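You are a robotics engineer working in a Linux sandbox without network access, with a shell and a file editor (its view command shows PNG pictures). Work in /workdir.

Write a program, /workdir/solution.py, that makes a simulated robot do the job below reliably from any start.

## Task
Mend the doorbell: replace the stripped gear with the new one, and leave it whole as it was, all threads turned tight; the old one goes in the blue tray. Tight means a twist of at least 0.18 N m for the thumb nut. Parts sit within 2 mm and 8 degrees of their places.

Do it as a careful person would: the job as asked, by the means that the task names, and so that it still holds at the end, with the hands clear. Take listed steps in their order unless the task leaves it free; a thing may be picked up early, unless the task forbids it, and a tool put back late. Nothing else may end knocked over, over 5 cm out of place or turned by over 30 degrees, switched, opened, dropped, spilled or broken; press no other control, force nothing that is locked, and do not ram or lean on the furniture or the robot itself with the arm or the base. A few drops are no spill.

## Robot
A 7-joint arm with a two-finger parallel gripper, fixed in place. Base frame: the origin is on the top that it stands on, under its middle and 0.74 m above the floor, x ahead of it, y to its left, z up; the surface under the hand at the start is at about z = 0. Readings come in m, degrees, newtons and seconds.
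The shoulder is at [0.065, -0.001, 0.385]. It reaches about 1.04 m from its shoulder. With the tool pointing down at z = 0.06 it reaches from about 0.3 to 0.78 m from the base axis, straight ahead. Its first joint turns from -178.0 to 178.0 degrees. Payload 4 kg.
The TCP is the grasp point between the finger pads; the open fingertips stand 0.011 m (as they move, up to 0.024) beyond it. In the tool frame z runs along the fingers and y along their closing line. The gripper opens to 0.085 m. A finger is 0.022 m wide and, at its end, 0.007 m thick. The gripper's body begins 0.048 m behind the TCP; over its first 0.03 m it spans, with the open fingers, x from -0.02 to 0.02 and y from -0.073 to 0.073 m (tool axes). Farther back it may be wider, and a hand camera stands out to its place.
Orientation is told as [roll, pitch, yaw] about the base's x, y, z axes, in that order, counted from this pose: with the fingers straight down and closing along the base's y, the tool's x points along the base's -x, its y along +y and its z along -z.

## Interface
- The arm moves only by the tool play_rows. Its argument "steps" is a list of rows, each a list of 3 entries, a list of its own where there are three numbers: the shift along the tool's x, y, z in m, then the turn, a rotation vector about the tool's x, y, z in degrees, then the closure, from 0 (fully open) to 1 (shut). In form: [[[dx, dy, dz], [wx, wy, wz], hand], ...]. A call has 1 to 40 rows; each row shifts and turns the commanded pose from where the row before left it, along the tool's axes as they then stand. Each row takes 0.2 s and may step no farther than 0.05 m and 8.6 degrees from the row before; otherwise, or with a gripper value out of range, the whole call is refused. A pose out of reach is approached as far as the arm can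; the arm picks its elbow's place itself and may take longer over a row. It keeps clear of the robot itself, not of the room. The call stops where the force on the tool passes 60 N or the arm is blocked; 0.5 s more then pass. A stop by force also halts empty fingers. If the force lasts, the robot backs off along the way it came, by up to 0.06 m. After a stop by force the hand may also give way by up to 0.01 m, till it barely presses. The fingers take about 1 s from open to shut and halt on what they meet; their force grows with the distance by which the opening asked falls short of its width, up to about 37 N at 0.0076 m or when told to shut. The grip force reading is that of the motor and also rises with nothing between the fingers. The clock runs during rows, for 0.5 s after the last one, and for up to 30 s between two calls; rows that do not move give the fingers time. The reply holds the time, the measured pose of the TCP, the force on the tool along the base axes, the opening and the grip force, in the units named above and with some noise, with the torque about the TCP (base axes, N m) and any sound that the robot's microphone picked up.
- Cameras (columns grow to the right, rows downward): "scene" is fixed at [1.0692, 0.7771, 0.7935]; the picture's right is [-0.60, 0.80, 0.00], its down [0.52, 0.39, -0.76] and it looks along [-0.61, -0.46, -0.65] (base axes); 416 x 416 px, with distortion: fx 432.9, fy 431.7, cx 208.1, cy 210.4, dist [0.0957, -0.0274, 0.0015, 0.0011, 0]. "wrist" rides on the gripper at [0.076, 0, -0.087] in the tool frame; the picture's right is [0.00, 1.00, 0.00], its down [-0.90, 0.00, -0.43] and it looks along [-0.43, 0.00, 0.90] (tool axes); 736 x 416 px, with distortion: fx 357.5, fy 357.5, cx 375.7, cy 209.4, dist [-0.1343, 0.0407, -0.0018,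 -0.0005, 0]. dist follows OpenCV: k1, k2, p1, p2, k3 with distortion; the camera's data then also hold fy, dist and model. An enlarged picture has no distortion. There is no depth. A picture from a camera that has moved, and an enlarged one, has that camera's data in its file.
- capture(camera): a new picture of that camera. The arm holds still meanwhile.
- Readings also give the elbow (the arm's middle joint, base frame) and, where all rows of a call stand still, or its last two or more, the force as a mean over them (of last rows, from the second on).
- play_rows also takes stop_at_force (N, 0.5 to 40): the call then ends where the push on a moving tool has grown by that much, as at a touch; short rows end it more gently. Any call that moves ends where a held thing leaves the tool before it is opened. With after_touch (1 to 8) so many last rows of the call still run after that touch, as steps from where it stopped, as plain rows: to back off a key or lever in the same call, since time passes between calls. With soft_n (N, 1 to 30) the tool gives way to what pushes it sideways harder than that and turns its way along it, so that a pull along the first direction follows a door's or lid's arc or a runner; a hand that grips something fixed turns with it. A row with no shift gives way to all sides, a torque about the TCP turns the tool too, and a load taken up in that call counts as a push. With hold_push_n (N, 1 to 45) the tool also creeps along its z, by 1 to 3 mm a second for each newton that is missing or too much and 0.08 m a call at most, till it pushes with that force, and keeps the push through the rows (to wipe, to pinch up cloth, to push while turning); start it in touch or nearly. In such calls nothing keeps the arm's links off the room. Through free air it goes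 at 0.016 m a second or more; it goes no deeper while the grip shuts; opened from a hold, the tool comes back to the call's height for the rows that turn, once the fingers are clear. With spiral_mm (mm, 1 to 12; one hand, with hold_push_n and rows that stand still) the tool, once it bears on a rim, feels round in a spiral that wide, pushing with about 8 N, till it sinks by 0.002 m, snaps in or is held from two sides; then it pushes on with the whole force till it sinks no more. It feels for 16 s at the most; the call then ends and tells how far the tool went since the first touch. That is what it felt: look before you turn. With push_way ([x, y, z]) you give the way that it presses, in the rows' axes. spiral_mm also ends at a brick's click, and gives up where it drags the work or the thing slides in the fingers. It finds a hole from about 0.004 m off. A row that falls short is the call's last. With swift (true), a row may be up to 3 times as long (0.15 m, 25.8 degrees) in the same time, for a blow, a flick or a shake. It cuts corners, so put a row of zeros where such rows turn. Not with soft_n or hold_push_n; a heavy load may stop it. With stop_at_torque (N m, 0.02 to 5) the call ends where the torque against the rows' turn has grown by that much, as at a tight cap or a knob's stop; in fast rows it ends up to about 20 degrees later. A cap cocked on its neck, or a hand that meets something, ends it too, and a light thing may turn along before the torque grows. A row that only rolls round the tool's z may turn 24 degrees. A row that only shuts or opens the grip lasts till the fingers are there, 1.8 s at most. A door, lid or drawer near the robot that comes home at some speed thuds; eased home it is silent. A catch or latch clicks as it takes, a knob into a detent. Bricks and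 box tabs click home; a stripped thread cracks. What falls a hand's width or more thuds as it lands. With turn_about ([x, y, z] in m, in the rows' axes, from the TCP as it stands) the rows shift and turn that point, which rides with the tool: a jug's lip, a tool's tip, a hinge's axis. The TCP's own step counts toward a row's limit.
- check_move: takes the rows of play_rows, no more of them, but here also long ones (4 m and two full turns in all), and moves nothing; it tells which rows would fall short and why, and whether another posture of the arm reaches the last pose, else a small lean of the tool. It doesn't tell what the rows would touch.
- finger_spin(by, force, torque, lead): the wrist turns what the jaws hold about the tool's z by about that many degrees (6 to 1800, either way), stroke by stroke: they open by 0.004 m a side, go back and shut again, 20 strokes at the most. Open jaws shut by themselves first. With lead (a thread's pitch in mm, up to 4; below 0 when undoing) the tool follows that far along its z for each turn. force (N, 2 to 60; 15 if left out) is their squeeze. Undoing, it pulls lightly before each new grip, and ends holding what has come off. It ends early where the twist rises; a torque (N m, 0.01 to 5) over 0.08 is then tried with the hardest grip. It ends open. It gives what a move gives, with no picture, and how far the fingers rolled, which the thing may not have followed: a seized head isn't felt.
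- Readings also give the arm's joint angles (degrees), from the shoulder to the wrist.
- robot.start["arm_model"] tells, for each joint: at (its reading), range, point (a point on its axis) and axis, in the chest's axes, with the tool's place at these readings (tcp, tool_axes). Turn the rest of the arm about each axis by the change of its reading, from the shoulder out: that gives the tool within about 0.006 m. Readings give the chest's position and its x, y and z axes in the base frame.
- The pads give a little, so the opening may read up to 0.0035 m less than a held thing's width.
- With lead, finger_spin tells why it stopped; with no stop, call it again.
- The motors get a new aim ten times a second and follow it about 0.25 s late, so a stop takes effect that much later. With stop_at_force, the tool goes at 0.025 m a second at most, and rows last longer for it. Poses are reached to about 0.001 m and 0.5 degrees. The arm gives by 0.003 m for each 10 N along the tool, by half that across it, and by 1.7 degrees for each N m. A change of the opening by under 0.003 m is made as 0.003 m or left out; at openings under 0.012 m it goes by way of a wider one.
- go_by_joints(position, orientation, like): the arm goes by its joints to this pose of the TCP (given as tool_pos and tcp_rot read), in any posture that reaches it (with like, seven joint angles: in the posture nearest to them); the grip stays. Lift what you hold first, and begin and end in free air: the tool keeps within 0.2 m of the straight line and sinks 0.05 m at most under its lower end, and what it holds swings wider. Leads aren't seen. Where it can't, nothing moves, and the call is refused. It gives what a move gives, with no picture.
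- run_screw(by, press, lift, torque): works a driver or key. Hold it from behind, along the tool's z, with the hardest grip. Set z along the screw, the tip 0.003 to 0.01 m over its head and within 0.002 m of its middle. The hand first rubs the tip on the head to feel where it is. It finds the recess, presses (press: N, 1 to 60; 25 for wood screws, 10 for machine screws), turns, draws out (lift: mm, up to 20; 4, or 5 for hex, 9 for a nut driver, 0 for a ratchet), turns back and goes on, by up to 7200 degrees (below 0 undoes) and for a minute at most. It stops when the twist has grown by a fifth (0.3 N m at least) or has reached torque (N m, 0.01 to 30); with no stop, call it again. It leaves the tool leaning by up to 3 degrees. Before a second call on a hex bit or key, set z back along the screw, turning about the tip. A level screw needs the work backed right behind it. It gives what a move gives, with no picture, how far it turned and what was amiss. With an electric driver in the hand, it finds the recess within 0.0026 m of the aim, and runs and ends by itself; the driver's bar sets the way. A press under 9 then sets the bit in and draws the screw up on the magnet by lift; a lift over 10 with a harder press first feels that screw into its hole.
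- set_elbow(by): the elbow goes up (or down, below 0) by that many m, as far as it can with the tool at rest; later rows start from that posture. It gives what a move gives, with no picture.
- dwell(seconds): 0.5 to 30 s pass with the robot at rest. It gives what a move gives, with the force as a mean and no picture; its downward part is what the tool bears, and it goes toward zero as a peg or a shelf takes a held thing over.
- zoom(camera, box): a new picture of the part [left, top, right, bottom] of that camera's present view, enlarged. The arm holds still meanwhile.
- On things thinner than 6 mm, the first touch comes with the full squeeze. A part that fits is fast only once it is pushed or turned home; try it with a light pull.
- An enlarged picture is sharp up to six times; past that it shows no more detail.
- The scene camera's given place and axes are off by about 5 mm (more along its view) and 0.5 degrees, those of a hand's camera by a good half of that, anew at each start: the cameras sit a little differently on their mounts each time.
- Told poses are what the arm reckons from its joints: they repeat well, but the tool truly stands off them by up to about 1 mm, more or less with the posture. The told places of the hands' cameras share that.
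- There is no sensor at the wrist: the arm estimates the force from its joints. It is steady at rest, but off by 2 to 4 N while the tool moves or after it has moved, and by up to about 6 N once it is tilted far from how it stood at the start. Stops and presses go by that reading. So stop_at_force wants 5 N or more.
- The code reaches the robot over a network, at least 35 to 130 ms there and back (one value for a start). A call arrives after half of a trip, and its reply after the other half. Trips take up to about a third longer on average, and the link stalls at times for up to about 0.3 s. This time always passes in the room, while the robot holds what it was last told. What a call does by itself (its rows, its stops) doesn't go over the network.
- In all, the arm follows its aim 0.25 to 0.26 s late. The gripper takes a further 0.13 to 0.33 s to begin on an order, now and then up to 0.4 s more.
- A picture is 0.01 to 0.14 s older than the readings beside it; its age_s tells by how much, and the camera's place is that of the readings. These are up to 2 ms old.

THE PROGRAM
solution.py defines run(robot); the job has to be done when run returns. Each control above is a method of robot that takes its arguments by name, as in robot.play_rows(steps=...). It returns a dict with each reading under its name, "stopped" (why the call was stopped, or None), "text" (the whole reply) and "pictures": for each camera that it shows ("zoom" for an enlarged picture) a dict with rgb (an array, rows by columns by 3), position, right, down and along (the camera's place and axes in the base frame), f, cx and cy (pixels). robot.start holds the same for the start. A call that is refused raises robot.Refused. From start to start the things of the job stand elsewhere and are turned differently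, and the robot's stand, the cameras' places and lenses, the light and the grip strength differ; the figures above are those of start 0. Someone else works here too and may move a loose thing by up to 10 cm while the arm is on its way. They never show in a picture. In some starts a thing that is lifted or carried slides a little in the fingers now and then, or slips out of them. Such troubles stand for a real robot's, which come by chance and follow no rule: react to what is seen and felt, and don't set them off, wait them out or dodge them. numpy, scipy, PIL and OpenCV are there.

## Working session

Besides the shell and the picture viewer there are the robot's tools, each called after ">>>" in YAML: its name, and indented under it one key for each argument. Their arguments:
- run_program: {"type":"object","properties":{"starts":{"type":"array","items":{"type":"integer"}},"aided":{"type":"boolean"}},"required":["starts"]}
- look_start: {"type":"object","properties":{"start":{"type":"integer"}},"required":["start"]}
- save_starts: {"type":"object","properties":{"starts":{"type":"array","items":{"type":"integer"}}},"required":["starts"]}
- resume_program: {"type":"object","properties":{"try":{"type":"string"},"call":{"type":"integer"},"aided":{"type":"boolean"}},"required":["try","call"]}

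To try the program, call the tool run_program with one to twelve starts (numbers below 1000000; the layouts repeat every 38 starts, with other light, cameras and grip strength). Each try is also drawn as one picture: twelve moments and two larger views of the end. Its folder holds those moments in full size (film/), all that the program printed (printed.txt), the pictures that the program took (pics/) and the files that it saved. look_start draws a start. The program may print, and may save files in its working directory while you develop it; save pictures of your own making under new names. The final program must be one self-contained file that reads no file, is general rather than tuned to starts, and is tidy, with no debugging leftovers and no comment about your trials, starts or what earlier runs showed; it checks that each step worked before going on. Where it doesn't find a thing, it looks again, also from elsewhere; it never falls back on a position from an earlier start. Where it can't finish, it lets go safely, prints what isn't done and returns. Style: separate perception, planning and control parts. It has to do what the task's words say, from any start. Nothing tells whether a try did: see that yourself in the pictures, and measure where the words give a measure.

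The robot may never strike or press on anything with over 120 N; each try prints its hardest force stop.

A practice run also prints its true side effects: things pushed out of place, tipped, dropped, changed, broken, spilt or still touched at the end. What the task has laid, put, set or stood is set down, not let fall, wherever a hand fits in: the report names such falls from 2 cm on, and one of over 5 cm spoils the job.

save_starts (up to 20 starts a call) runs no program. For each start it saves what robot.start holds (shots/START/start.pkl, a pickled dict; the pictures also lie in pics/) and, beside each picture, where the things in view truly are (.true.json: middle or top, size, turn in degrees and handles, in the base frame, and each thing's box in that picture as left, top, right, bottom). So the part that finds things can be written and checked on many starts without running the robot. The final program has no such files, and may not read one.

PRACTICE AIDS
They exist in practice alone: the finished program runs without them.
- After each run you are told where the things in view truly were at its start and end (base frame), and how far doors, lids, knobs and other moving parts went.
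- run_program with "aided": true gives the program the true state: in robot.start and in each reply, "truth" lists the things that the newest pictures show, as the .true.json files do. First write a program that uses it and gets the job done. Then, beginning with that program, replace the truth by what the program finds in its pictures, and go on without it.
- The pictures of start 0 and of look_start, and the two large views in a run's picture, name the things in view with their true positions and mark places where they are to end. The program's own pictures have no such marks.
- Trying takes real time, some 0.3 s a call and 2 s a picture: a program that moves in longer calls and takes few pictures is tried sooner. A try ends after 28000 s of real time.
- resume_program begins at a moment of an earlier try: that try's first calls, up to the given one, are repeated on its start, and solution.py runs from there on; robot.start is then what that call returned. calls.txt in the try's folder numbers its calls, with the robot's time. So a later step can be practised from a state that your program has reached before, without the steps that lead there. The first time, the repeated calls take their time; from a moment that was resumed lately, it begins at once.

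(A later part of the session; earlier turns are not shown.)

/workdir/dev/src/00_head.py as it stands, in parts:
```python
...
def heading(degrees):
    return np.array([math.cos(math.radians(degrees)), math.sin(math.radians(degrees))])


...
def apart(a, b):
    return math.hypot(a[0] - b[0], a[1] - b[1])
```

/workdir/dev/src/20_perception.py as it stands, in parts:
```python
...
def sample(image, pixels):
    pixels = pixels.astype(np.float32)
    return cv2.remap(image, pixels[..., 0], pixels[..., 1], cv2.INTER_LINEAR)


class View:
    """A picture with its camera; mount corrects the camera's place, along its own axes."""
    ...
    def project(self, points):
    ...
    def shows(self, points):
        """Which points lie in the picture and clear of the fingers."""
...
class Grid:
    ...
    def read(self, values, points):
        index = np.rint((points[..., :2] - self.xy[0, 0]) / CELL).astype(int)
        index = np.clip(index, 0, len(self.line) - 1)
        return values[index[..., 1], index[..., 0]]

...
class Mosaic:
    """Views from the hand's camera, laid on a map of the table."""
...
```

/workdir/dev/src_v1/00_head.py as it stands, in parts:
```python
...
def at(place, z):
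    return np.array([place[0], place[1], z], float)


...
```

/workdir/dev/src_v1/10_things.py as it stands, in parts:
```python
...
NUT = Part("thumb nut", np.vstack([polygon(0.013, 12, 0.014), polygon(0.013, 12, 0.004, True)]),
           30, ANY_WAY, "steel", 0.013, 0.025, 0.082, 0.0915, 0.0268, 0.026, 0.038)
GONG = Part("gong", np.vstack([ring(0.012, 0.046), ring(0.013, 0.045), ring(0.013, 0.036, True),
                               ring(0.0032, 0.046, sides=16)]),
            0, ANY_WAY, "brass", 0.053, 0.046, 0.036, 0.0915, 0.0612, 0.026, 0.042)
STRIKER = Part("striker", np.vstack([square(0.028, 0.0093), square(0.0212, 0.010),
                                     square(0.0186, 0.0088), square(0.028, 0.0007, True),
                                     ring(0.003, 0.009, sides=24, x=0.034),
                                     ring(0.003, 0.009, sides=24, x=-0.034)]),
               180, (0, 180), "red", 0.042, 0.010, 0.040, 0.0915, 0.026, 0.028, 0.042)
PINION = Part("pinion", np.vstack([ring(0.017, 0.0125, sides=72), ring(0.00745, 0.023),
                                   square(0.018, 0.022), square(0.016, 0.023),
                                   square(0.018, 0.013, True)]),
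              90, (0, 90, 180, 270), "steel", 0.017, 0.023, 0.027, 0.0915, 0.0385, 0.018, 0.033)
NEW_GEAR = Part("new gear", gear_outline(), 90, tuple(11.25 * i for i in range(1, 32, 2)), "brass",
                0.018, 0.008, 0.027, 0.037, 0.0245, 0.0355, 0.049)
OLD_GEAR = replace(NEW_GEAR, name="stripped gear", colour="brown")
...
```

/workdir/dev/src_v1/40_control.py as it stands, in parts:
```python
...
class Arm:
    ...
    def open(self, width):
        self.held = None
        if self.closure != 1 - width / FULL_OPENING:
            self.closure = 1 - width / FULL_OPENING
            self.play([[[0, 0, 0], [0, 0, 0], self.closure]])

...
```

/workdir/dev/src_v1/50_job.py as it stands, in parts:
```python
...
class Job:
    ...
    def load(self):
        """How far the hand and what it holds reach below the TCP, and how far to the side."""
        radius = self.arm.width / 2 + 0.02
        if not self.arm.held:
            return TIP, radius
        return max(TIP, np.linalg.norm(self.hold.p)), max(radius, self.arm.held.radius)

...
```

```bash
cd /workdir && cat dev/src/50_job.py; cat dev/shim.py dev/build.sh dev/x.sh dev/tl.sh dev/ld.py
```

```text
# ---------------------------------------------------------------------------------------------
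# The job
# ---------------------------------------------------------------------------------------------

STROKE = 250        # of the wrist, in turning the nut
GEAR_GRIPS = [grip for grip in NEW_GEAR.grips if abs(wrap(grip, 90)) < 12]     # clear of the post
NUDGES = ((0, 0, 0), (0, 0, 0), (0.001, 0, 2), (-0.001, 0, -2), (0, 0.001, -4), (0, -0.001, 4))


class Job:
    def __init__(self, robot):
        self.robot = robot
        self.arm = Arm(robot)
        self.camera = Camera(self.arm)
        self.room = None
        self.wood = None        # the hues of the table
        self.seats = {}         # for each part, its pose in the whole bell
        self.grips = {}         # and the grip at which it was taken from there
        self.hold = None        # the pose of the held part in the tool's frame

    # Getting about

    def load(self):
        """How far the hand and what it holds reach below the TCP, and how far to the side."""
        radius = self.arm.width / 2 + 0.02
        if not self.arm.held:
            return TIP, radius
        return max(TIP, np.linalg.norm(self.hold.p)), max(radius, self.arm.held.radius)

    def travel(self, goal):
        self.arm.move(*plan_route(self.room, self.arm.aim, goal, self.arm.width, *self.load()))

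    def over(self, tool):
        below, radius = self.load()
        passing = self.room.passing_height([tool.p], radius) + below
        return tool.lifted_to(max(tool.p[2] + 0.03, passing))

    def rise(self):
        self.arm.move(self.over(self.arm.aim))

    def look_round(self, place, z=HIGH, turns=(144, 72, 0, -72, -144)):
        place = nearest_in_reach(place, z)
        side = 1 if wrist_turn(self.arm.aim) > 0 else -1
        stances = [tool_pose(place, z, outward(place) + side * angle) for angle in turns]
        if z < HIGH and min(self.room.hand_gap(tool, FULL_OPENING) for tool in stances) < 0.025:
            return self.look_round(place, HIGH, turns)
        views = []
        for tool in stances:
            if z < HIGH:
                self.travel(tool)
            else:
                self.arm.move(self.arm.aim.lifted_to(max(HIGH, self.arm.aim.p[2])), tool)
            views.append(self.camera.wide())
        return views

    def search(self, place):
        """Maps of the table: first round a place, then from over the bell and all about it."""
        yield Mosaic(self.look_round(place, 0.17), self.wood, place, 0.25)
        bell = self.room.bell
        for centre in [bell] + [bell + 0.2 * heading(outward(bell) + a) for a in (90, -90, 180)]:
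            yield Mosaic(self.look_round(centre), self.wood, centre, 0.45)

    # Learning where things are

    def wide_views(self):
        yield View(self.robot.start["pictures"]["scene"])
        for angle in (0, 40, -40, 80, -80):
            yield from self.look_round(0.55 * heading(angle), turns=(60, -60))
            yield View(self.robot.capture(camera="scene")["pictures"]["scene"])

    def find_bell(self):
        """The bell's place, and views from over it."""
        for view in self.wide_views():
            for place in spot_bell(view):
                views = self.look_round(place)
                seen = [p for view in views for p in spot_bell(view) if apart(p, place) < 0.08]
                if len(seen) >= 3:
                    return np.median(seen, axis=0), views
        raise Failure("the doorbell wasn't found")

    def measure_nut(self, place):
        """Looks at the nut from three sides, which gives the bell's axis and the camera's mount."""
        for z in (0.145, 0.155, 0.15):
            side = 1 if wrist_turn(self.arm.aim) > 0 else -1
            sightings = []
            for angle in (STROKE / 2, 0, -STROKE / 2):
                self.travel(tool_pose(place, z, outward(place) + side * angle))
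                view = self.camera.close(at(place, NUT.seat_z + 0.015), 0.032)
                pose, score = fit(view, NUT.outline, Pose.flat(place, NUT.seat_z), 0.014, 15, 0.01)
                if score > SURE:
                    sightings.append((view, pose))
            if len(sightings) == 3:
                axis, mount, misfit = solve_mount(sightings, NUT.seat_z)
                if misfit < 0.0015:
                    self.camera.mount = mount
                    return Pose.flat(axis, NUT.seat_z, sightings[0][1].yaw)
        raise Failure("the thumb nut wasn't made out")

    def survey(self):
        bell, views = self.find_bell()
        self.wood = np.median([table_hues(view, bell) for view in views], axis=0)
        mosaic = Mosaic(views, self.wood, bell, 0.45)
        self.room = Room(bell, mosaic)
        tray, score = mosaic.tray()
        self.room.tray = tray if score > 0.5 else self.find_tray(bell)
        for place in self.candidates(NEW_GEAR, mosaic)[:1]:
            self.room.lying[NEW_GEAR] = Pose.flat(place, 0)
        self.seats[NUT] = self.measure_nut(bell)
        self.room.bell = self.seats[NUT].p[:2]

    def find_tray(self, place):
        for mosaic in self.search(place):
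            tray, score = mosaic.tray()
            if score > 0.5:
                return tray
        raise Failure("the blue tray wasn't found")

    def candidates(self, part, mosaic):
        cells = mosaic.grid.plane(0)
        on_table = share(mosaic.coloured("table"), part.radius + 0.008, part.radius + 0.03) > 0.3
        allowed = (self.room.leaflet_gap(cells) > 0) & (on_table | (self.room.tray_gap(cells) == 0))
        return mosaic.spot(part, allowed & (mosaic.grid.distance(self.room.bell) > 0.06))

    def guesses(self, part):
        """Where a part that is off the bell may lie: first where it was last seen."""
        last = self.room.lying.pop(part, None)
        if last:
            yield last
        for mosaic in self.search(last.p[:2] if last else self.room.bell):
            for place in self.candidates(part, mosaic):
                yield Pose.flat(place, 0, last.yaw if last else 0)

    def sight(self, part, guess, shift, spin=None, rise=0.0):
        """A close look at a part: its pose, or None where it isn't near the guess."""
        radius = np.hypot(part.outline[:, 0], part.outline[:, 1]).max() + shift + 0.004
        view = self.camera.close(guess.place(np.array([0, 0, part.outline[:, 2].mean()])), radius)
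        spin = part.symmetry / 2 if spin is None else min(spin, part.symmetry / 2)
        pose, score = fit(view, part.outline, guess, shift, spin, rise)
        return pose if score > SURE else None

    def find(self, part, wanted):
        """Brings the hand over a part that is off the bell; gives its pose and how to grasp it."""
        for guess in self.guesses(part):
            for _ in range(3):
                grasp = plan_grasp(self.room, part, guess, wanted)
                if grasp is None:
                    break
                self.travel(self.over(grasp.tool(part, guess)))
                self.arm.open(part.opening)
                pose = self.sight(part, guess, 0.012)
                if pose is None:
                    break
                self.room.lying[part] = pose
                if apart(pose.p, guess.p) < 0.004 and abs(wrap(pose.yaw - guess.yaw)) < 5:
                    return pose, grasp
                guess = pose
        raise Failure(f"the {part.name} wasn't found within reach")

    def find_on_bell(self, part):
        """Brings the hand over the topmost part of the bell; gives its pose and how to grasp it."""
        bell, out = self.room.bell, outward(self.room.bell)
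        self.arm.open(part.opening)
        for angle in (0, 60, -60):
            guess = self.seats.get(part)
            if guess is None or angle:
                self.travel(self.over(tool_pose(bell, part.seat_z + part.grip_z, out + angle)))
                guess = self.first_sight(part)
            if guess is None:
                continue
            grasp = self.grasp_on_bell(part, guess)
            self.travel(self.over(grasp.tool(part, guess)))
            pose = self.sight(part, guess, 0.004, 12)
            if pose:
                return pose, grasp
        raise Failure(f"the {part.name} wasn't made out on the bell")

    def first_sight(self, part):
        bell = self.room.bell
        if part is not OLD_GEAR:
            yaw = self.seats[STRIKER].yaw if part is PINION else outward(bell)
            return self.sight(part, Pose.flat(bell, part.seat_z, yaw), 0.003)
        view = self.camera.close(at(bell, part.seat_z + part.height), GEAR_DISTANCE + 0.022)
        sides = [self.seats[PINION].yaw + angle for angle in (0, 90, 180, 270)]
        guesses = [Pose.flat(bell + GEAR_DISTANCE * heading(side), part.seat_z, side) for side in sides]
        pose, score = max((fit(view, part.outline, guess, 0.005, 10) for guess in guesses),
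                          key=lambda entry: entry[1])
        return pose if score > SURE else None

    def grasp_on_bell(self, part, pose):
        """The fingers pass either side of the post at the gear; the wrist is turned the least."""
        grips = (0, 180) if part is OLD_GEAR else part.grips
        return min((Grasp(grip, 0, 0) for grip in grips),
                   key=lambda grasp: abs(wrist_turn(grasp.tool(part, pose))))

    # Handling

    def grip(self, part, pose, grasp):
        """Comes down on a part and shuts the fingers on it; tells whether it is then held."""
        tool = grasp.tool(part, pose)
        self.arm.settle(tool.lifted_to(self.arm.aim.p[2]))
        self.arm.lower(tool.p[2], 8)
        if self.arm.pose.p[2] < tool.p[2] + 0.003:
            self.arm.shut()
            pose = self.sight(part, pose, 0.004, 14) if self.arm.holds(part) else None
            if pose:
                self.hold = self.arm.pose.inverse() @ pose
                self.arm.held = part
                self.room.lying.pop(part, None)
                return True
            self.arm.open(part.opening)
        self.rise()
        return False

    def check_hold(self):
        """Looks at the held part, which may have slid or swung between the fingers."""
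        part, tool = self.arm.held, self.arm.pose
        guess = tool @ self.hold
        radius = np.hypot(part.outline[:, 0], part.outline[:, 1]).max() + 0.01
        view = self.camera.close(guess.place(np.array([0, 0, part.outline[:, 2].mean()])), radius)
        spin = min(14, part.symmetry / 2)
        pose, score = fit(view, part.outline, guess, 0.006, spin, 0.008, 12, [tool.R[:, 1]])
        if score < SURE:
            return
        swing = math.degrees(math.acos(min(1.0, pose.R[:, 2] @ guess.R[:, 2])))
        if swing < 2.5:
            upright = Pose(pose.p, turn("z", pose.yaw - guess.yaw) @ guess.R)
            slid = abs(pose.p[2] - guess.p[2]) > 0.001
            pose, _ = fit(view, part.outline, upright if slid else upright.lifted_to(guess.p[2]),
                          0.002, min(spin, 2), 0.002 * slid)
        self.hold = tool.inverse() @ pose

    def carried(self):
        return self.arm.pose @ self.hold

    def set_down(self, spot):
        """Sets the held part down at a spot, and tells whether it met the ground there."""
        part = self.arm.held
        self.travel(self.over(spot @ self.hold.inverse()))
        self.check_hold()
        tool = spot @ self.hold.inverse()
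        self.arm.move(tool.lifted_to(self.arm.aim.p[2]))
        touched = self.arm.lower(tool.p[2], 6, 0.006)
        pose = self.carried()
        landed = touched and pose.p[2] < spot.p[2] + 0.004
        if landed:
            self.arm.open(part.opening)
            self.room.lying[part] = Pose.flat(pose.p, spot.p[2], pose.yaw)
        self.rise()
        return landed

    def park(self):
        part, shun = self.arm.held, []
        for _ in range(4):
            spot = plan_spot(self.room, part, self.hold, self.carried().yaw, shun)
            if self.set_down(spot):
                return
            shun.append(spot.p)
        raise Failure(f"the {part.name} couldn't be set down")

    def at_hand(self, part):
        """Finds a part, and moves it if it can't be gripped there in a way that lets it be put on."""
        wanted = {NEW_GEAR: GEAR_GRIPS, NUT: NUT.grips, OLD_GEAR: OLD_GEAR.grips}.get(part) or [self.grips[part]]
        for _ in range(5):
            pose, grasp = self.find(part, wanted)
            if grasp.grip in wanted and not grasp.tilt:
                return pose, grasp
            if self.grip(part, pose, grasp):
                self.rise()
                self.park()
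        raise Failure(f"the {part.name} couldn't be brought within reach")

    def fetch(self, part):
        for _ in range(4):
            if self.grip(part, *self.at_hand(part)):
                self.rise()
                return
        raise Failure(f"the {part.name} couldn't be picked up")

    def take_off(self, part):
        for _ in range(4):
            pose, grasp = self.find_on_bell(part)
            self.seats[part] = pose
            if not self.grip(part, pose, grasp):
                continue
            self.seats[part] = Pose.flat(self.carried().p, part.seat_z, self.carried().yaw)
            self.grips[part] = grasp.grip
            free = self.arm.aim.p[2] + part.clear_z - part.seat_z + 0.004
            if not (self.arm.feel(free, 12) and self.arm.feel(free, 12)):
                return
            self.arm.lower(grasp.tool(part, pose).p[2], 8)
            self.arm.open(part.opening)
            self.rise()
        raise Failure(f"the {part.name} didn't come off")

    def seat_for(self, part):
        """Where the held part goes, turned so that the hand stands as it did in taking it off."""
        if part is not NEW_GEAR:
            return self.seats[part]
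        seat, grip = self.seats[OLD_GEAR], self.grips[OLD_GEAR]
        quarters = round((grip - self.hold.inverse().yaw) / 90)
        return Pose.flat(seat.p, part.seat_z, seat.yaw + 90 * quarters)

    def slide_on(self, seat, depth):
        """Lowers the held part to a seat, and tells whether it got to within depth of it."""
        part = self.arm.held
        self.travel(self.over(seat @ self.hold.inverse()))
        for x, y, yaw in NUDGES:
            self.check_hold()
            tool = Pose.flat(seat.p[:2] + (x, y), seat.p[2], seat.yaw + yaw) @ self.hold.inverse()
            above = tool.shifted(z=part.clear_z + 0.006 - seat.p[2])
            self.arm.move(above.lifted_to(self.arm.aim.p[2]))
            self.arm.settle(above)
            self.arm.lower(tool.p[2], 8, 0.004)
            if self.carried().p[2] < seat.p[2] + depth:
                return True
            self.arm.move(self.arm.aim.lifted_to(above.p[2]))
        return False

    def is_seated(self, part, seat):
        pose = self.sight(part, seat, 0.004, 12, 0.008)
        return (pose is not None and np.linalg.norm(pose.p - seat.p) < 0.0022
                and abs(wrap(pose.yaw - seat.yaw)) < (180 if part is NUT else 7))

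    def put_on(self, part):
        for _ in range(3):
            self.fetch(part)
            seat = self.seat_for(part)
            if self.slide_on(seat, 0.002):
                self.arm.open(part.opening)
                self.rise()
                if self.is_seated(part, seat):
                    return
                raise Failure(f"the {part.name} doesn't sit right")
            self.park()
        raise Failure(f"the {part.name} didn't go on")

    def scrap(self):
        """Lays the held old gear in the tray."""
        for _ in range(4):
            tray = self.room.tray
            tools = [tool_pose(tray.p, 0.15, tray.yaw + side) for side in (90, -90)]
            tool = min(tools, key=lambda tool: abs(wrist_turn(tool)))
            self.travel(tool)
            seen, score = Mosaic([self.camera.wide()], self.wood, tray.p, 0.25).tray()
            self.room.tray = seen if score > 0.5 else self.find_tray(tray.p[:2])
            if score > 0.5 and apart(seen.p, tray.p) < 0.02:
                spot = Pose.flat(seen.p, TRAY_FLOOR, (tool @ self.hold).yaw)
                if self.set_down(spot):
                    return
        raise Failure("the stripped gear couldn't be laid in the tray")

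    # The nut

    def nut_tool(self, turned, side):
        """The tool on the nut when that is turned so far from tight, at one end of a stroke."""
        z = NUT.seat_z + NUT.grip_z + PITCH * np.clip(turned, 0, THREAD_TURN) / 360
        return tool_pose(self.room.bell, z, outward(self.room.bell) + side * STROKE / 2)

    def grip_nut(self, tool):
        self.arm.move(tool)
        self.arm.shut()
        if not self.arm.holds(NUT):
            raise Failure("the thumb nut isn't between the fingers")

    def unscrew(self):
        tool = self.nut_tool(0, -1)
        self.travel(self.over(tool))
        self.arm.open(NUT.opening)
        self.arm.lower(tool.p[2], 8)
        for turned in range(STROKE, 2 * THREAD_TURN, STROKE):
            self.grip_nut(self.nut_tool(turned - STROKE, -1))
            self.arm.roll(-STROKE)
            tool = self.nut_tool(turned, 1)
            if turned > THREAD_TURN:
                self.arm.move(tool)
                if not self.arm.feel(tool.p[2] + 0.008, 7):
                    self.arm.held = NUT
                    self.hold = Pose(np.array([0, 0, NUT.grip_z]), np.diag([1.0, -1.0, -1.0]))
                    self.room.bell_top = POST_TOP
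                    return
                self.arm.move(tool)
            self.arm.open(NUT.opening)
            self.arm.roll(STROKE)
        raise Failure("the thumb nut didn't come off")

    def start_nut(self):
        """Sets the nut on the end of the thread and gives it its first stroke."""
        for _ in range(3):
            self.fetch(NUT)
            yaw = self.nut_tool(0, 1).yaw - self.hold.inverse().yaw
            start = Pose.flat(self.room.bell, NUT.seat_z + PITCH * THREAD_TURN / 360, yaw)
            if self.slide_on(start, 0.002):
                pressed = self.carried().p[2] - 0.001
                self.arm.move(*(Pose.flat(start.p, pressed - PITCH * a / 360, yaw - a) @ self.hold.inverse()
                                for a in np.linspace(0, STROKE, 33)))
                self.room.bell_top = start.p[2] + NUT.height
                return
            self.park()
        raise Failure("the thumb nut didn't go on its thread")

    def tighten(self, turned):
        """Runs the nut down from so far out, till the fingers slip on it, and tries the twist."""
        while turned > -120:
            self.arm.open(NUT.opening)
            self.arm.roll(-STROKE)
            self.grip_nut(self.nut_tool(turned, 1))
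            self.arm.roll(STROKE)
            turned -= STROKE
        self.arm.open(NUT.opening)
        self.arm.move(self.nut_tool(0, 0))
        tight = self.arm.twist_home(TIGHT, PITCH)
        self.arm.open(NUT.opening)
        self.rise()
        if not (tight and self.is_seated(NUT, self.seats[NUT])):
            raise Failure("the thumb nut isn't tight")

    def mend(self):
        self.survey()
        self.at_hand(NEW_GEAR)
        self.unscrew()
        self.park()
        for part in (GONG, STRIKER, PINION):
            self.take_off(part)
            self.park()
        self.take_off(OLD_GEAR)
        self.scrap()
        for part in (NEW_GEAR, PINION, STRIKER, GONG):
            self.put_on(part)
        self.start_nut()
        self.tighten(THREAD_TURN - STROKE)
        self.arm.move(self.arm.aim.lifted_to(0.22))


def run(robot):
    Job(robot).mend()
    print("The doorbell is mended.")


# ---- development shim (not part of the final program)
import pickle as _pk, time as _tm, traceback as _tb
_LOG=open('log.txt','w'); _N=[0]; _LAST={}
def _log(*a): print(*a,file=_LOG,flush=True)
_KN={'stopped','text','time','tool_pos','tcp_rot','ft_force','ft_torque','gripper_width','grasp_force','joint angles','elbow','chest position','chest axes','pictures','truth','mean force',"joints allow a turn about the tool's z of",'arm_model'}
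_SEEN={}; _FIRST={}
def _truth(r):
    for t in r.get('truth') or []:
        if 'yaw' not in t or 'tilt' not in t or 'foot_top_z' not in t or t['name'] in('scrap','maple block','walnut strip'): continue
        k=(tuple(t['centre']),t['yaw'],t['tilt'],t['foot_top_z'][0]); _LAST[t['name']]=t; _FIRST.setdefault(t['name'],t)
        if _SEEN.get(t['name'])!=k: _SEEN[t['name']]=k; _log('        TRUE',t['name'],*k)
class _Proxy:
    def __init__(s,r): s._r=r; s.start=r.start; s.Refused=r.Refused; _truth(r.start)
    def __getattr__(s,name):
        f=getattr(s._r,name)
        def g(**kw):
            r=f(**kw); _N[0]+=1
            import sys; fr=sys._getframe(1); st=[]
            while fr and fr.f_code.co_name not in('run','_run'): st.append(fr.f_code.co_name); fr=fr.f_back
            k={a:(len(b) if a=='steps' else b) for a,b in kw.items() if a!='box'}
            if name in('zoom','capture'): _log(_N[0],name,'/'.join(st[::-1][-4:]))
            else: _log(_N[0],'/'.join(x for x in st[::-1][-5:] if x!='play'),*[f'{a[:12]}={b}' for a,b in k.items()],'t',r['time'],r['tool_pos'],r['tcp_rot'],'F',r['ft_force'],'Tz',r['ft_torque'][2],'w',r['gripper_width'],'j3',round(r['joint angles'][2]),'j7',round(r['joint angles'][6]),('STOP '+r['stopped'][:200]) if r['stopped'] else '',{a:r[a] for a in r if a not in _KN and not a.startswith('stopped')} or '')
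            _truth(r); return r
        return g
_fit0=fit
def fit(view,outline,guess,*a,**k):
    t0=_tm.process_time(); pose,score=_fit0(view,outline,guess,*a,**k)
    part=[p for p in (NUT,GONG,STRIKER,PINION,NEW_GEAR) if p.outline is outline]; nm=part[0].name if part else '?'
    ts=[t for n,t in _LAST.items() if nm.split()[-1] in n]; e=''
    if ts:
        t=min(ts,key=lambda t:apart(t['centre'],pose.p)); c=pose.place(np.array([0,0,part[0].height/2]))
        e=f"ERR {np.round((c-t['centre'])*1e3,1)} yaw {wrap(pose.yaw-t['yaw'],part[0].symmetry or 1):.1f} truetilt {t['tilt']}"
    _log(f'    FIT {nm} {np.round(pose.p,4)} yaw {pose.yaw:.1f} lean {pose.lean:.1f} score {score:.3f} d {np.round((pose.p-guess.p)*1e3,1)} cpu {_tm.process_time()-t0:.1f}',e)
    im=view.rgb[:,:,::-1].copy()
    for u,v in view.project(pose.place(outline[:,:3])): cv2.circle(im,(int(round(u)),int(round(v))),1,(0,255,0),-1)
    cv2.putText(im,f'{_N[0]} {nm} {score:.3f}',(5,20),0,0.7,(0,255,255),2); cv2.imwrite(f'fit_{_N[0]:03d}.jpg',im)
    _pk.dump(dict(guess=(guess.p,guess.R),a=a,k=k,name=nm,pose=(pose.p,pose.R),score=score,origin=view.origin,truth=dict(_LAST)),open(f'fit_{_N[0]:03d}.pkl','wb'))
    return pose,score
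_run=run
def run(robot):
    try: _run(_Proxy(robot))
    except Exception: _log(_tb.format_exc()); print(_tb.format_exc()[-600:])
    _pk.dump((_FIRST,_LAST),open('truth.pkl','wb'))
#!/bin/bash
cd /workdir; cat dev/src/*.py > solution.py; [ "$1" = shim ] && cat dev/shim.py >> solution.py; python -c "import ast;ast.parse(open('solution.py').read())" && python -m pyflakes solution.py 2>/dev/null; wc -l solution.py
#!/bin/bash
# x.sh experiment.py : solution.py = src + experiment
cd /workdir; cat dev/src/*.py $1 > solution.py
#!/bin/bash
# tl.sh run pattern before after
grep -v "^[0-9]* \(zoom\|capture\)" runs/$1/log.txt | grep -v '^  File\|^    [a-z~^]\|^Trace' | sed -e 's/ steps=/ s/; s/stop_at_forc/f/; s/ Tz [-0-9.]* / /; s/ j3 [-0-9]* j7 [-0-9]*//; s/^ *//; s/ cpu [0-9.]*//; s/lean/l/; s/truetilt/tt/; s/, /,/g; s/  */ /g; s/stopped in row/row/; s/the force on the tool changed by as much as was asked/touch/' | grep -B$3 -A$4 -- "$2" | cut -c1-${5:-220}
import glob,pickle,time,sys,json,os
for f in ('00_head','10_things','20_perception','30_planning')[:int(os.environ.get('N',4))]: exec(open(f'/workdir/dev/src/{f}.py').read())
def pic(path):
    j=json.load(open(path[:-4]+'.json')); j['rgb']=np.ascontiguousarray(cv2.imread(path)[:,:,::-1]); return j
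def over(d):
    fs=sorted(glob.glob(d+'/pics/*_wrist.png'))[1:6]; return [View(pic(f),opening=0.085) for f in fs]
```

```bash
cd /workdir && cat dev/x3.py | head -120; cat dev/t_loc.py
```

```text
import pickle,traceback
class Rec:
    def __init__(s,r): s.r=r; s.start=r.start; s.Refused=r.Refused; s.pics=[]; s.truth={}
    def __getattr__(s,n):
        def g(**k):
            r=getattr(s.r,n)(**k)
            for t in r.get('truth') or []: s.truth[t['name']]=t
            if n in('capture','zoom'): s.pics+=list(r['pictures'].values())
            return r
        return g
def run(robot):
    R=Rec(robot); j=Job(R); arm=j.arm; rng=np.random.default_rng(int(R.start['pictures']['scene']['f']*1000)); forced=rng.random()<0.5
    names={NUT:'thumb nut',GONG:'brass gong',STRIKER:'red striker',PINION:'steel pinion',OLD_GEAR:'stripped gear',NEW_GEAR:'new gear'}; done=[]
    def record(part,how):
        done.append(part); p=arm.pose.p.copy(); arm.held=None; arm.trust_readings(); arm.move(arm.aim.lifted_to(max(0.17,p[2]))); arm.open(0.085); R.pics=[]; R.truth.pop(names[part],None)
        j.look_round(p[:2],0.17); wide=R.pics; t=R.truth.get(names[part]); R.pics=[]
        if t and t['centre'][2]>-0.01:
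            c=np.array(t['centre'])+rng.normal(0,0.003,3); pl=nearest_in_reach(c,0.15); side=1 if wrist_turn(arm.aim)>0 else -1
            for a in (120,0,-120):
                T=tool_pose(pl,0.15,outward(pl)+side*a)
                if j.room.hand_gap(T,0.085)>0.02: j.travel(T); j.camera.close(c,part.radius+0.02)
            j.room.lying[part]=Pose.flat(c,0)
        t=R.truth.get(names[part])
        pickle.dump(dict(name=part.name,wide=wide,close=R.pics,mount=j.camera.mount,wood=j.wood,truth=dict(R.truth),t=t,drop=p,bell=j.room.bell,how=how),open(f'drop_{len(done)}.pkl','wb'))
        print(how,part.name.split()[-1],t and (round(t['foot_top_z'][0]*1e3),t['tilt'],round(1e3*apart(t['centre'],p)),round(1e3*apart(t['centre'],j.room.bell))),end='; ')
    def guard(part,f):
        try: f()
        except Lost: record(part,'REAL')
    try:
        j.survey(); j.unscrew(); guard(NUT,j.park)
        for part in (GONG,STRIKER,PINION,OLD_GEAR): guard(part,lambda:(j.take_off(part),j.park()))
        for part in (OLD_GEAR,PINION,NUT,STRIKER,NEW_GEAR,GONG):
            if part in done: continue
            def f():
                j.grips.setdefault(part,0); j.fetch(part); a=arm.aim; u=rng.uniform(0.2,1.0); xy=a.p[:2]+u*(j.room.bell-a.p[:2]); z=j.load()[0]+j.room.passing_height([xy],0.04)
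                T=tool_pose(xy,z+0.02*forced,outward(xy) if forced else a.yaw,0); j.travel(T)
                if forced: arm.move(tool_pose(xy,T.p[2],T.yaw,rng.uniform(40,65)))
                arm.open(0.07); record(part,'F' if forced else 'N')
            try: guard(part,f)
            except Failure as e: print(part.name,e,end='; '); arm.held=None
    except Exception: print(traceback.format_exc()[-200:])
import sys; sys.path.insert(0,'dev')
from ld import *
from multiprocessing import Pool
cv2.setNumThreads(1)
P={p.name:p for p in (NUT,GONG,STRIKER,PINION,NEW_GEAR,OLD_GEAR)}
def draw(V,part,pose,size=200):
    im=V.rgb[:,:,::-1].copy(); rows=part.shape.outline((V.origin-pose.p)@pose.R)
    for u,v in V.project(pose.place(rows[:,:3])): cv2.circle(im,(int(round(u)),int(round(v))),1,(0,255,0),-1)
    u=int(np.clip(V.project(part.middle(pose))[0],208,528)); return cv2.resize(im[:,u-208:u+208],(size,size),interpolation=cv2.INTER_AREA)
def one(f):
    d=pickle.load(open(f,'rb')); t=d['t']; part=P[d['name']]
    if not t or len(d['close'])<2: return None
    V=[View(p,d['mount']) for p in d['close']]; rng=np.random.default_rng(len(f)+int(f[-5])); c=np.array(t['centre'])+rng.uniform(-0.007,0.007,3)
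    t0=time.time(); pose,score=locate(V,part,c); e=np.linalg.norm(part.middle(pose)-t['centre'])*1e3
    tl=t['tilt'] if part.shape is not GEAR_SHAPE else min(t['tilt'],180-t['tilt'])
    im=draw(V[0],part,pose); cv2.putText(im,f"{f[14:16]}/{f[-5]} {score:.2f} {pose.lean:.0f}/{tl}",(2,14),0,0.5,(0,255,255),1)
    return f[14:16]+'/'+f[-5],part.name.split()[-1],len(V),score,e,pose.lean,tl,time.time()-t0,im
if __name__=='__main__':
    fs=sorted(glob.glob(sys.argv[1]+'/drop_*.pkl'))
    if len(sys.argv)>2: fs=[f for f in fs if sys.argv[2] in pickle.load(open(f,'rb'))['name']]
    rs=[r for r in Pool(2).map(one,fs,1) if r]; rs.sort(key=lambda r:r[1]); bad=[r for r in rs if r[4]>3.5 or abs(r[5]-r[6])>4]
    for n in sorted({r[1] for r in rs}):
        q=[r for r in rs if r[1]==n and not any(r is b for b in bad)]; print(n,len(q),'ok; scores',' '.join(f'{r[3]:.2f}' for r in sorted(q,key=lambda r:r[3])),'cpu %.0f'%max(r[7] for r in rs if r[1]==n))
    for r in bad: print('BAD %s %s v%d s%.3f e%.1f lean %.0f/%d'%r[:7])
    ims=[r[8] for r in bad+[r for r in rs if r[6]>5 and not any(r is b for b in bad)]][:18]; ims+=[0*ims[0]]*(-len(ims)%6)
    cv2.imwrite('dev/a.png',np.vstack([np.hstack(ims[i:i+6]) for i in range(0,len(ims),6)]))
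```

```bash
cd /workdir && cat > dev/t_tmp.py <<'E'
import os; os.environ['N']='3'
exec(open('dev/ld.py').read())
for f in sorted(glob.glob('runs/022_start*/drop_*.pkl')):
    d=pickle.load(open(f,'rb')); t=d['t']
    print(f[14:-4],d['name'],d['how'],np.round(t['centre'],3),'tilt',t['tilt'],'drop',np.round(d['drop'],3),'bell d',round(apart(t['centre'],d['bell']),3),'travel',round(apart(t['centre'],d['drop']),3))
E
python dev/t_tmp.py
```

```text
10/drop_1 stripped gear N [ 0.645 -0.118  0.023] tilt 0 drop [ 0.635 -0.119  0.129] bell d 0.081 travel 0.01
10/drop_2 pinion N [ 0.599 -0.195  0.031] tilt 0 drop [ 0.598 -0.195  0.142] bell d 0.075 travel 0.001
10/drop_3 thumb nut N [ 0.731 -0.415 -0.729] tilt 133 drop [ 0.61  -0.185  0.132] bell d 0.332 travel 0.26
10/drop_4 striker N [ 0.641 -0.055  0.015] tilt 15 drop [ 0.597 -0.088  0.13 ] bell d 0.106 travel 0.054
10/drop_5 new gear N [ 0.679 -0.179  0.004] tilt 0 drop [ 0.679 -0.18   0.082] bell d 0.126 travel 0.001
10/drop_6 gong N [ 0.566 -0.128  0.059] tilt 0 drop [ 0.556 -0.083  0.164] bell d 0.002 travel 0.047
12/drop_1 stripped gear REAL [ 0.503 -0.08   0.004] tilt 0 drop [0.514 0.014 0.129] bell d 0.129 travel 0.095
12/drop_3 thumb nut N [ 0.747 -0.162  0.011] tilt 133 drop [ 0.621 -0.145  0.13 ] bell d 0.146 travel 0.127
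12/drop_4 striker N [ 0.552 -0.248  0.016] tilt 19 drop [ 0.612 -0.188  0.129] bell d 0.097 travel 0.085
12/drop_5 new gear N [ 0.716 -0.065  0.004] tilt 0 drop [ 0.648 -0.118  0.128] bell d 0.152 travel 0.086
12/drop_6 gong N [ 0.576 -0.039  0.033] tilt 12 drop [ 0.584 -0.07   0.164] bell d 0.128 travel 0.032
16/drop_1 stripped gear F [ 2.322  1.023 -0.725] tilt 90 drop [ 0.663 -0.121  0.149] bell d 2.1 travel 2.015
16/drop_2 pinion F [ 0.474 -0.199  0.012] tilt 0 drop [ 0.548 -0.172  0.163] bell d 0.116 travel 0.079
16/drop_3 thumb nut F [ 0.576 -0.088  0.036] tilt 0 drop [ 0.588 -0.138  0.152] bell d 0.041 travel 0.051
16/drop_4 striker F [ 0.601 -0.024  0.016] tilt 17 drop [ 0.568 -0.124  0.15 ] bell d 0.109 travel 0.105
17/drop_1 stripped gear F [ 0.506  0.761 -0.736] tilt 0 drop [0.533 0.429 0.149] bell d 0.362 travel 0.334
17/drop_5 gong F [-0.035  0.81  -0.714] tilt 150 drop [0.565 0.426 0.184] bell d 0.742 travel 0.712
18/drop_1 stripped gear N [ 0.538 -0.128  0.028] tilt 180 drop [ 0.499 -0.127  0.128] bell d 0.044 travel 0.039
18/drop_2 pinion N [ 0.546 -0.043  0.012] tilt 0 drop [ 0.546 -0.042  0.142] bell d 0.099 travel 0.001
18/drop_3 thumb nut N [ 0.59  -0.222  0.012] tilt 0 drop [ 0.524 -0.155  0.132] bell d 0.135 travel 0.094
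18/drop_4 striker N [ 0.577 -0.207  0.008] tilt 167 drop [ 0.503 -0.143  0.129] bell d 0.115 travel 0.098
18/drop_5 gong N [0.494 0.062 0.023] tilt 0 drop [ 0.484 -0.06   0.165] bell d 0.189 travel 0.123
19/drop_1 stripped gear N [ 0.564 -0.014  0.004] tilt 180 drop [ 0.634 -0.118  0.128] bell d 0.133 travel 0.126
19/drop_2 pinion N [ 0.503 -0.058  0.012] tilt 0 drop [ 0.538 -0.087  0.097] bell d 0.15 travel 0.046
19/drop_3 thumb nut N [ 0.653 -0.107  0.036] tilt 0 drop [ 0.654 -0.108  0.131] bell d 0.025 travel 0.002
19/drop_4 striker N [ 0.614 -0.241  0.016] tilt 17 drop [ 0.643 -0.14   0.129] bell d 0.117 travel 0.106
19/drop_5 new gear N [ 0.688 -0.069  0.016] tilt 52 drop [ 0.668 -0.092  0.128] bell d 0.077 travel 0.03
19/drop_6 gong N [ 0.628 -0.011  0.034] tilt 12 drop [ 0.625 -0.06   0.165] bell d 0.115 travel 0.049
21/drop_1 stripped gear N [ 0.623 -0.021  0.004] tilt 0 drop [ 0.622 -0.023  0.083] bell d 0.167 travel 0.002
21/drop_2 pinion N [0.625 0.14  0.012] tilt 180 drop [0.565 0.088 0.143] bell d 0.141 travel 0.079
21/drop_3 thumb nut N [0.599 0.033 0.012] tilt 0 drop [0.599 0.034 0.084] bell d 0.117 travel 0.001Traceback (most recent call last):
  File "/workdir/dev/t_tmp.py", line 5, in <module>
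    print(f[14:-4],d['name'],d['how'],np.round(t['centre'],3),'tilt',t['tilt'],'drop',np.round(d['drop'],3),'bell d',round(apart(t['centre'],d['bell']),3),'travel',round(apart(t['centre'],d['drop']),3))
                                               ~^^^^^^^^^^
TypeError: 'NoneType' object is not subscriptable
```

```bash
cd /workdir && cat > dev/t_tmp.py <<'E'
import os; os.environ['N']='3'
exec(open('dev/ld.py').read())
ims=[]
for f in ('10/drop_1','18/drop_1','19/drop_3','10/drop_2'):
    d=pickle.load(open(f'runs/022_start{f}.pkl','rb'))
    ims.append(d['wide'][2]['rgb'][:,:,::-1])
cv2.imwrite('dev/a.png',np.vstack([np.hstack(ims[:2]),np.hstack(ims[2:])]))
E
python dev/t_tmp.py
```

```text
(no output)
```

View /workdir/dev/a.png

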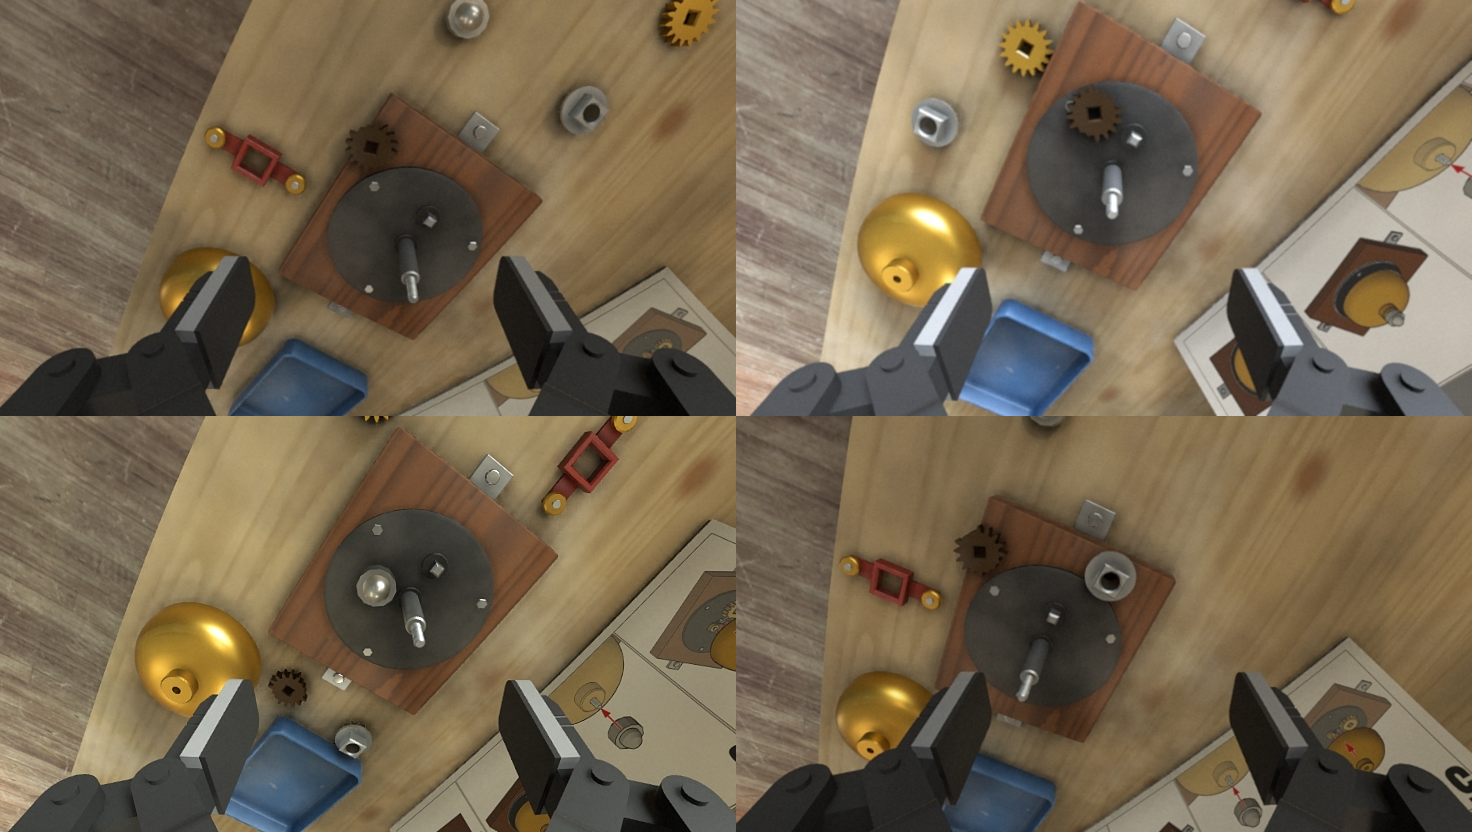

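```bash
cd /workdir && cat > dev/t_tmp.py <<'E'
import os; os.environ['N']='3'
exec(open('dev/ld.py').read())
from collections import defaultdict
S=defaultdict(list)
names={'thumb nut':NUT,'steel pinion':PINION,'stripped gear':OLD_GEAR,'new gear':NEW_GEAR,'red striker':STRIKER,'brass gong':GONG}
for f in sorted(glob.glob('runs/022_start*/drop_*.pkl')):
    d=pickle.load(open(f,'rb'))
    V=[View(p,d['mount'],0.085) for p in d['wide']]
    m=Mosaic(V,d['wood'],d['drop'],0.25); b=d['bell']
    sets={'plate':np.array([at(b+0.048*heading(a),0.024) for a in range(0,360,5)]),'board':np.array([at(b+0.064*heading(a),0.019) for a in range(0,360,5)])}
    for n in ('thumb nut','steel pinion','stripped gear'):
        t=d['truth'].get(n)
        if t and t['centre'][2]>0 and apart(t['centre'],d['drop'])<0.2 and (t['centre'][2]<0.04) and apart(t['centre'],b)>0.035: sets[n]=np.array([np.array(t['centre'])+at(r*heading(a),0.003) for a in range(0,360,10) for r in (0.008,0.011)])
    for n,P in sets.items():
        x=np.vstack([sample(h,v.project(P[None]))[0][v.shows(P)] for v,h in zip(V,m.hues)])
        if len(x)>30: S[n].append(np.percentile(x,[20,50,80],axis=0))
np.set_printoptions(precision=2,suppress=True,linewidth=150)
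for n,v in S.items():
    v=np.array(v); print(n,len(v))
    for i,c in enumerate(('warm','yellow','bright')): print('   ',c,'p20',np.percentile(v[:,0,i],[5,50]),'median',np.percentile(v[:,1,i],[5,50,95]),'p80',np.percentile(v[:,2,i],[50,95]))
E
python dev/t_tmp.py
```

```text
plate 46
    warm p20 [-0.38 -0.34] median [-0.31 -0.3   0.59] p80 [-0.27  0.87]
    yellow p20 [-0.07 -0.06] median [-0.06 -0.05  0.2 ] p80 [-0.04  0.27]
    bright p20 [-0.82 -0.74] median [-0.69 -0.61 -0.46] p80 [-0.51 -0.08]
board 46
    warm p20 [0.05 0.16] median [0.2  0.25 0.28] p80 [0.31 0.52]
    yellow p20 [-0.1 -0.1] median [-0.1  -0.09 -0.08] p80 [-0.08  0.15]
    bright p20 [-0.82 -0.62] median [-0.59 -0.52 -0.46] p80 [-0.41 -0.26]
thumb nut 34
    warm p20 [-0.41 -0.32] median [-0.31 -0.26 -0.21] p80 [-0.18 -0.07]
    yellow p20 [-0.06 -0.05] median [-0.05 -0.04 -0.03] p80 [-0.03 -0.01]
    bright p20 [-0.46 -0.19] median [-0.22 -0.07  0.12] p80 [0.13 0.4 ]
steel pinion 39
    warm p20 [-0.42 -0.4 ] median [-0.38 -0.36 -0.33] p80 [-0.31 -0.27]
    yellow p20 [-0.06 -0.05] median [-0.06 -0.05 -0.04] p80 [-0.04 -0.03]
    bright p20 [-0.57 -0.38] median [-0.33 -0.15  0.  ] p80 [0.08 0.21]
stripped gear 37
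    warm p20 [0.06 0.14] median [0.12 0.21 0.25] p80 [0.27 0.31]
    yellow p20 [-0.04 -0.03] median [-0.03 -0.02 -0.01] p80 [-0.    0.01]
    bright p20 [-1.12 -1.  ] median [-1.03 -0.91 -0.77] p80 [-0.82 -0.67]
```

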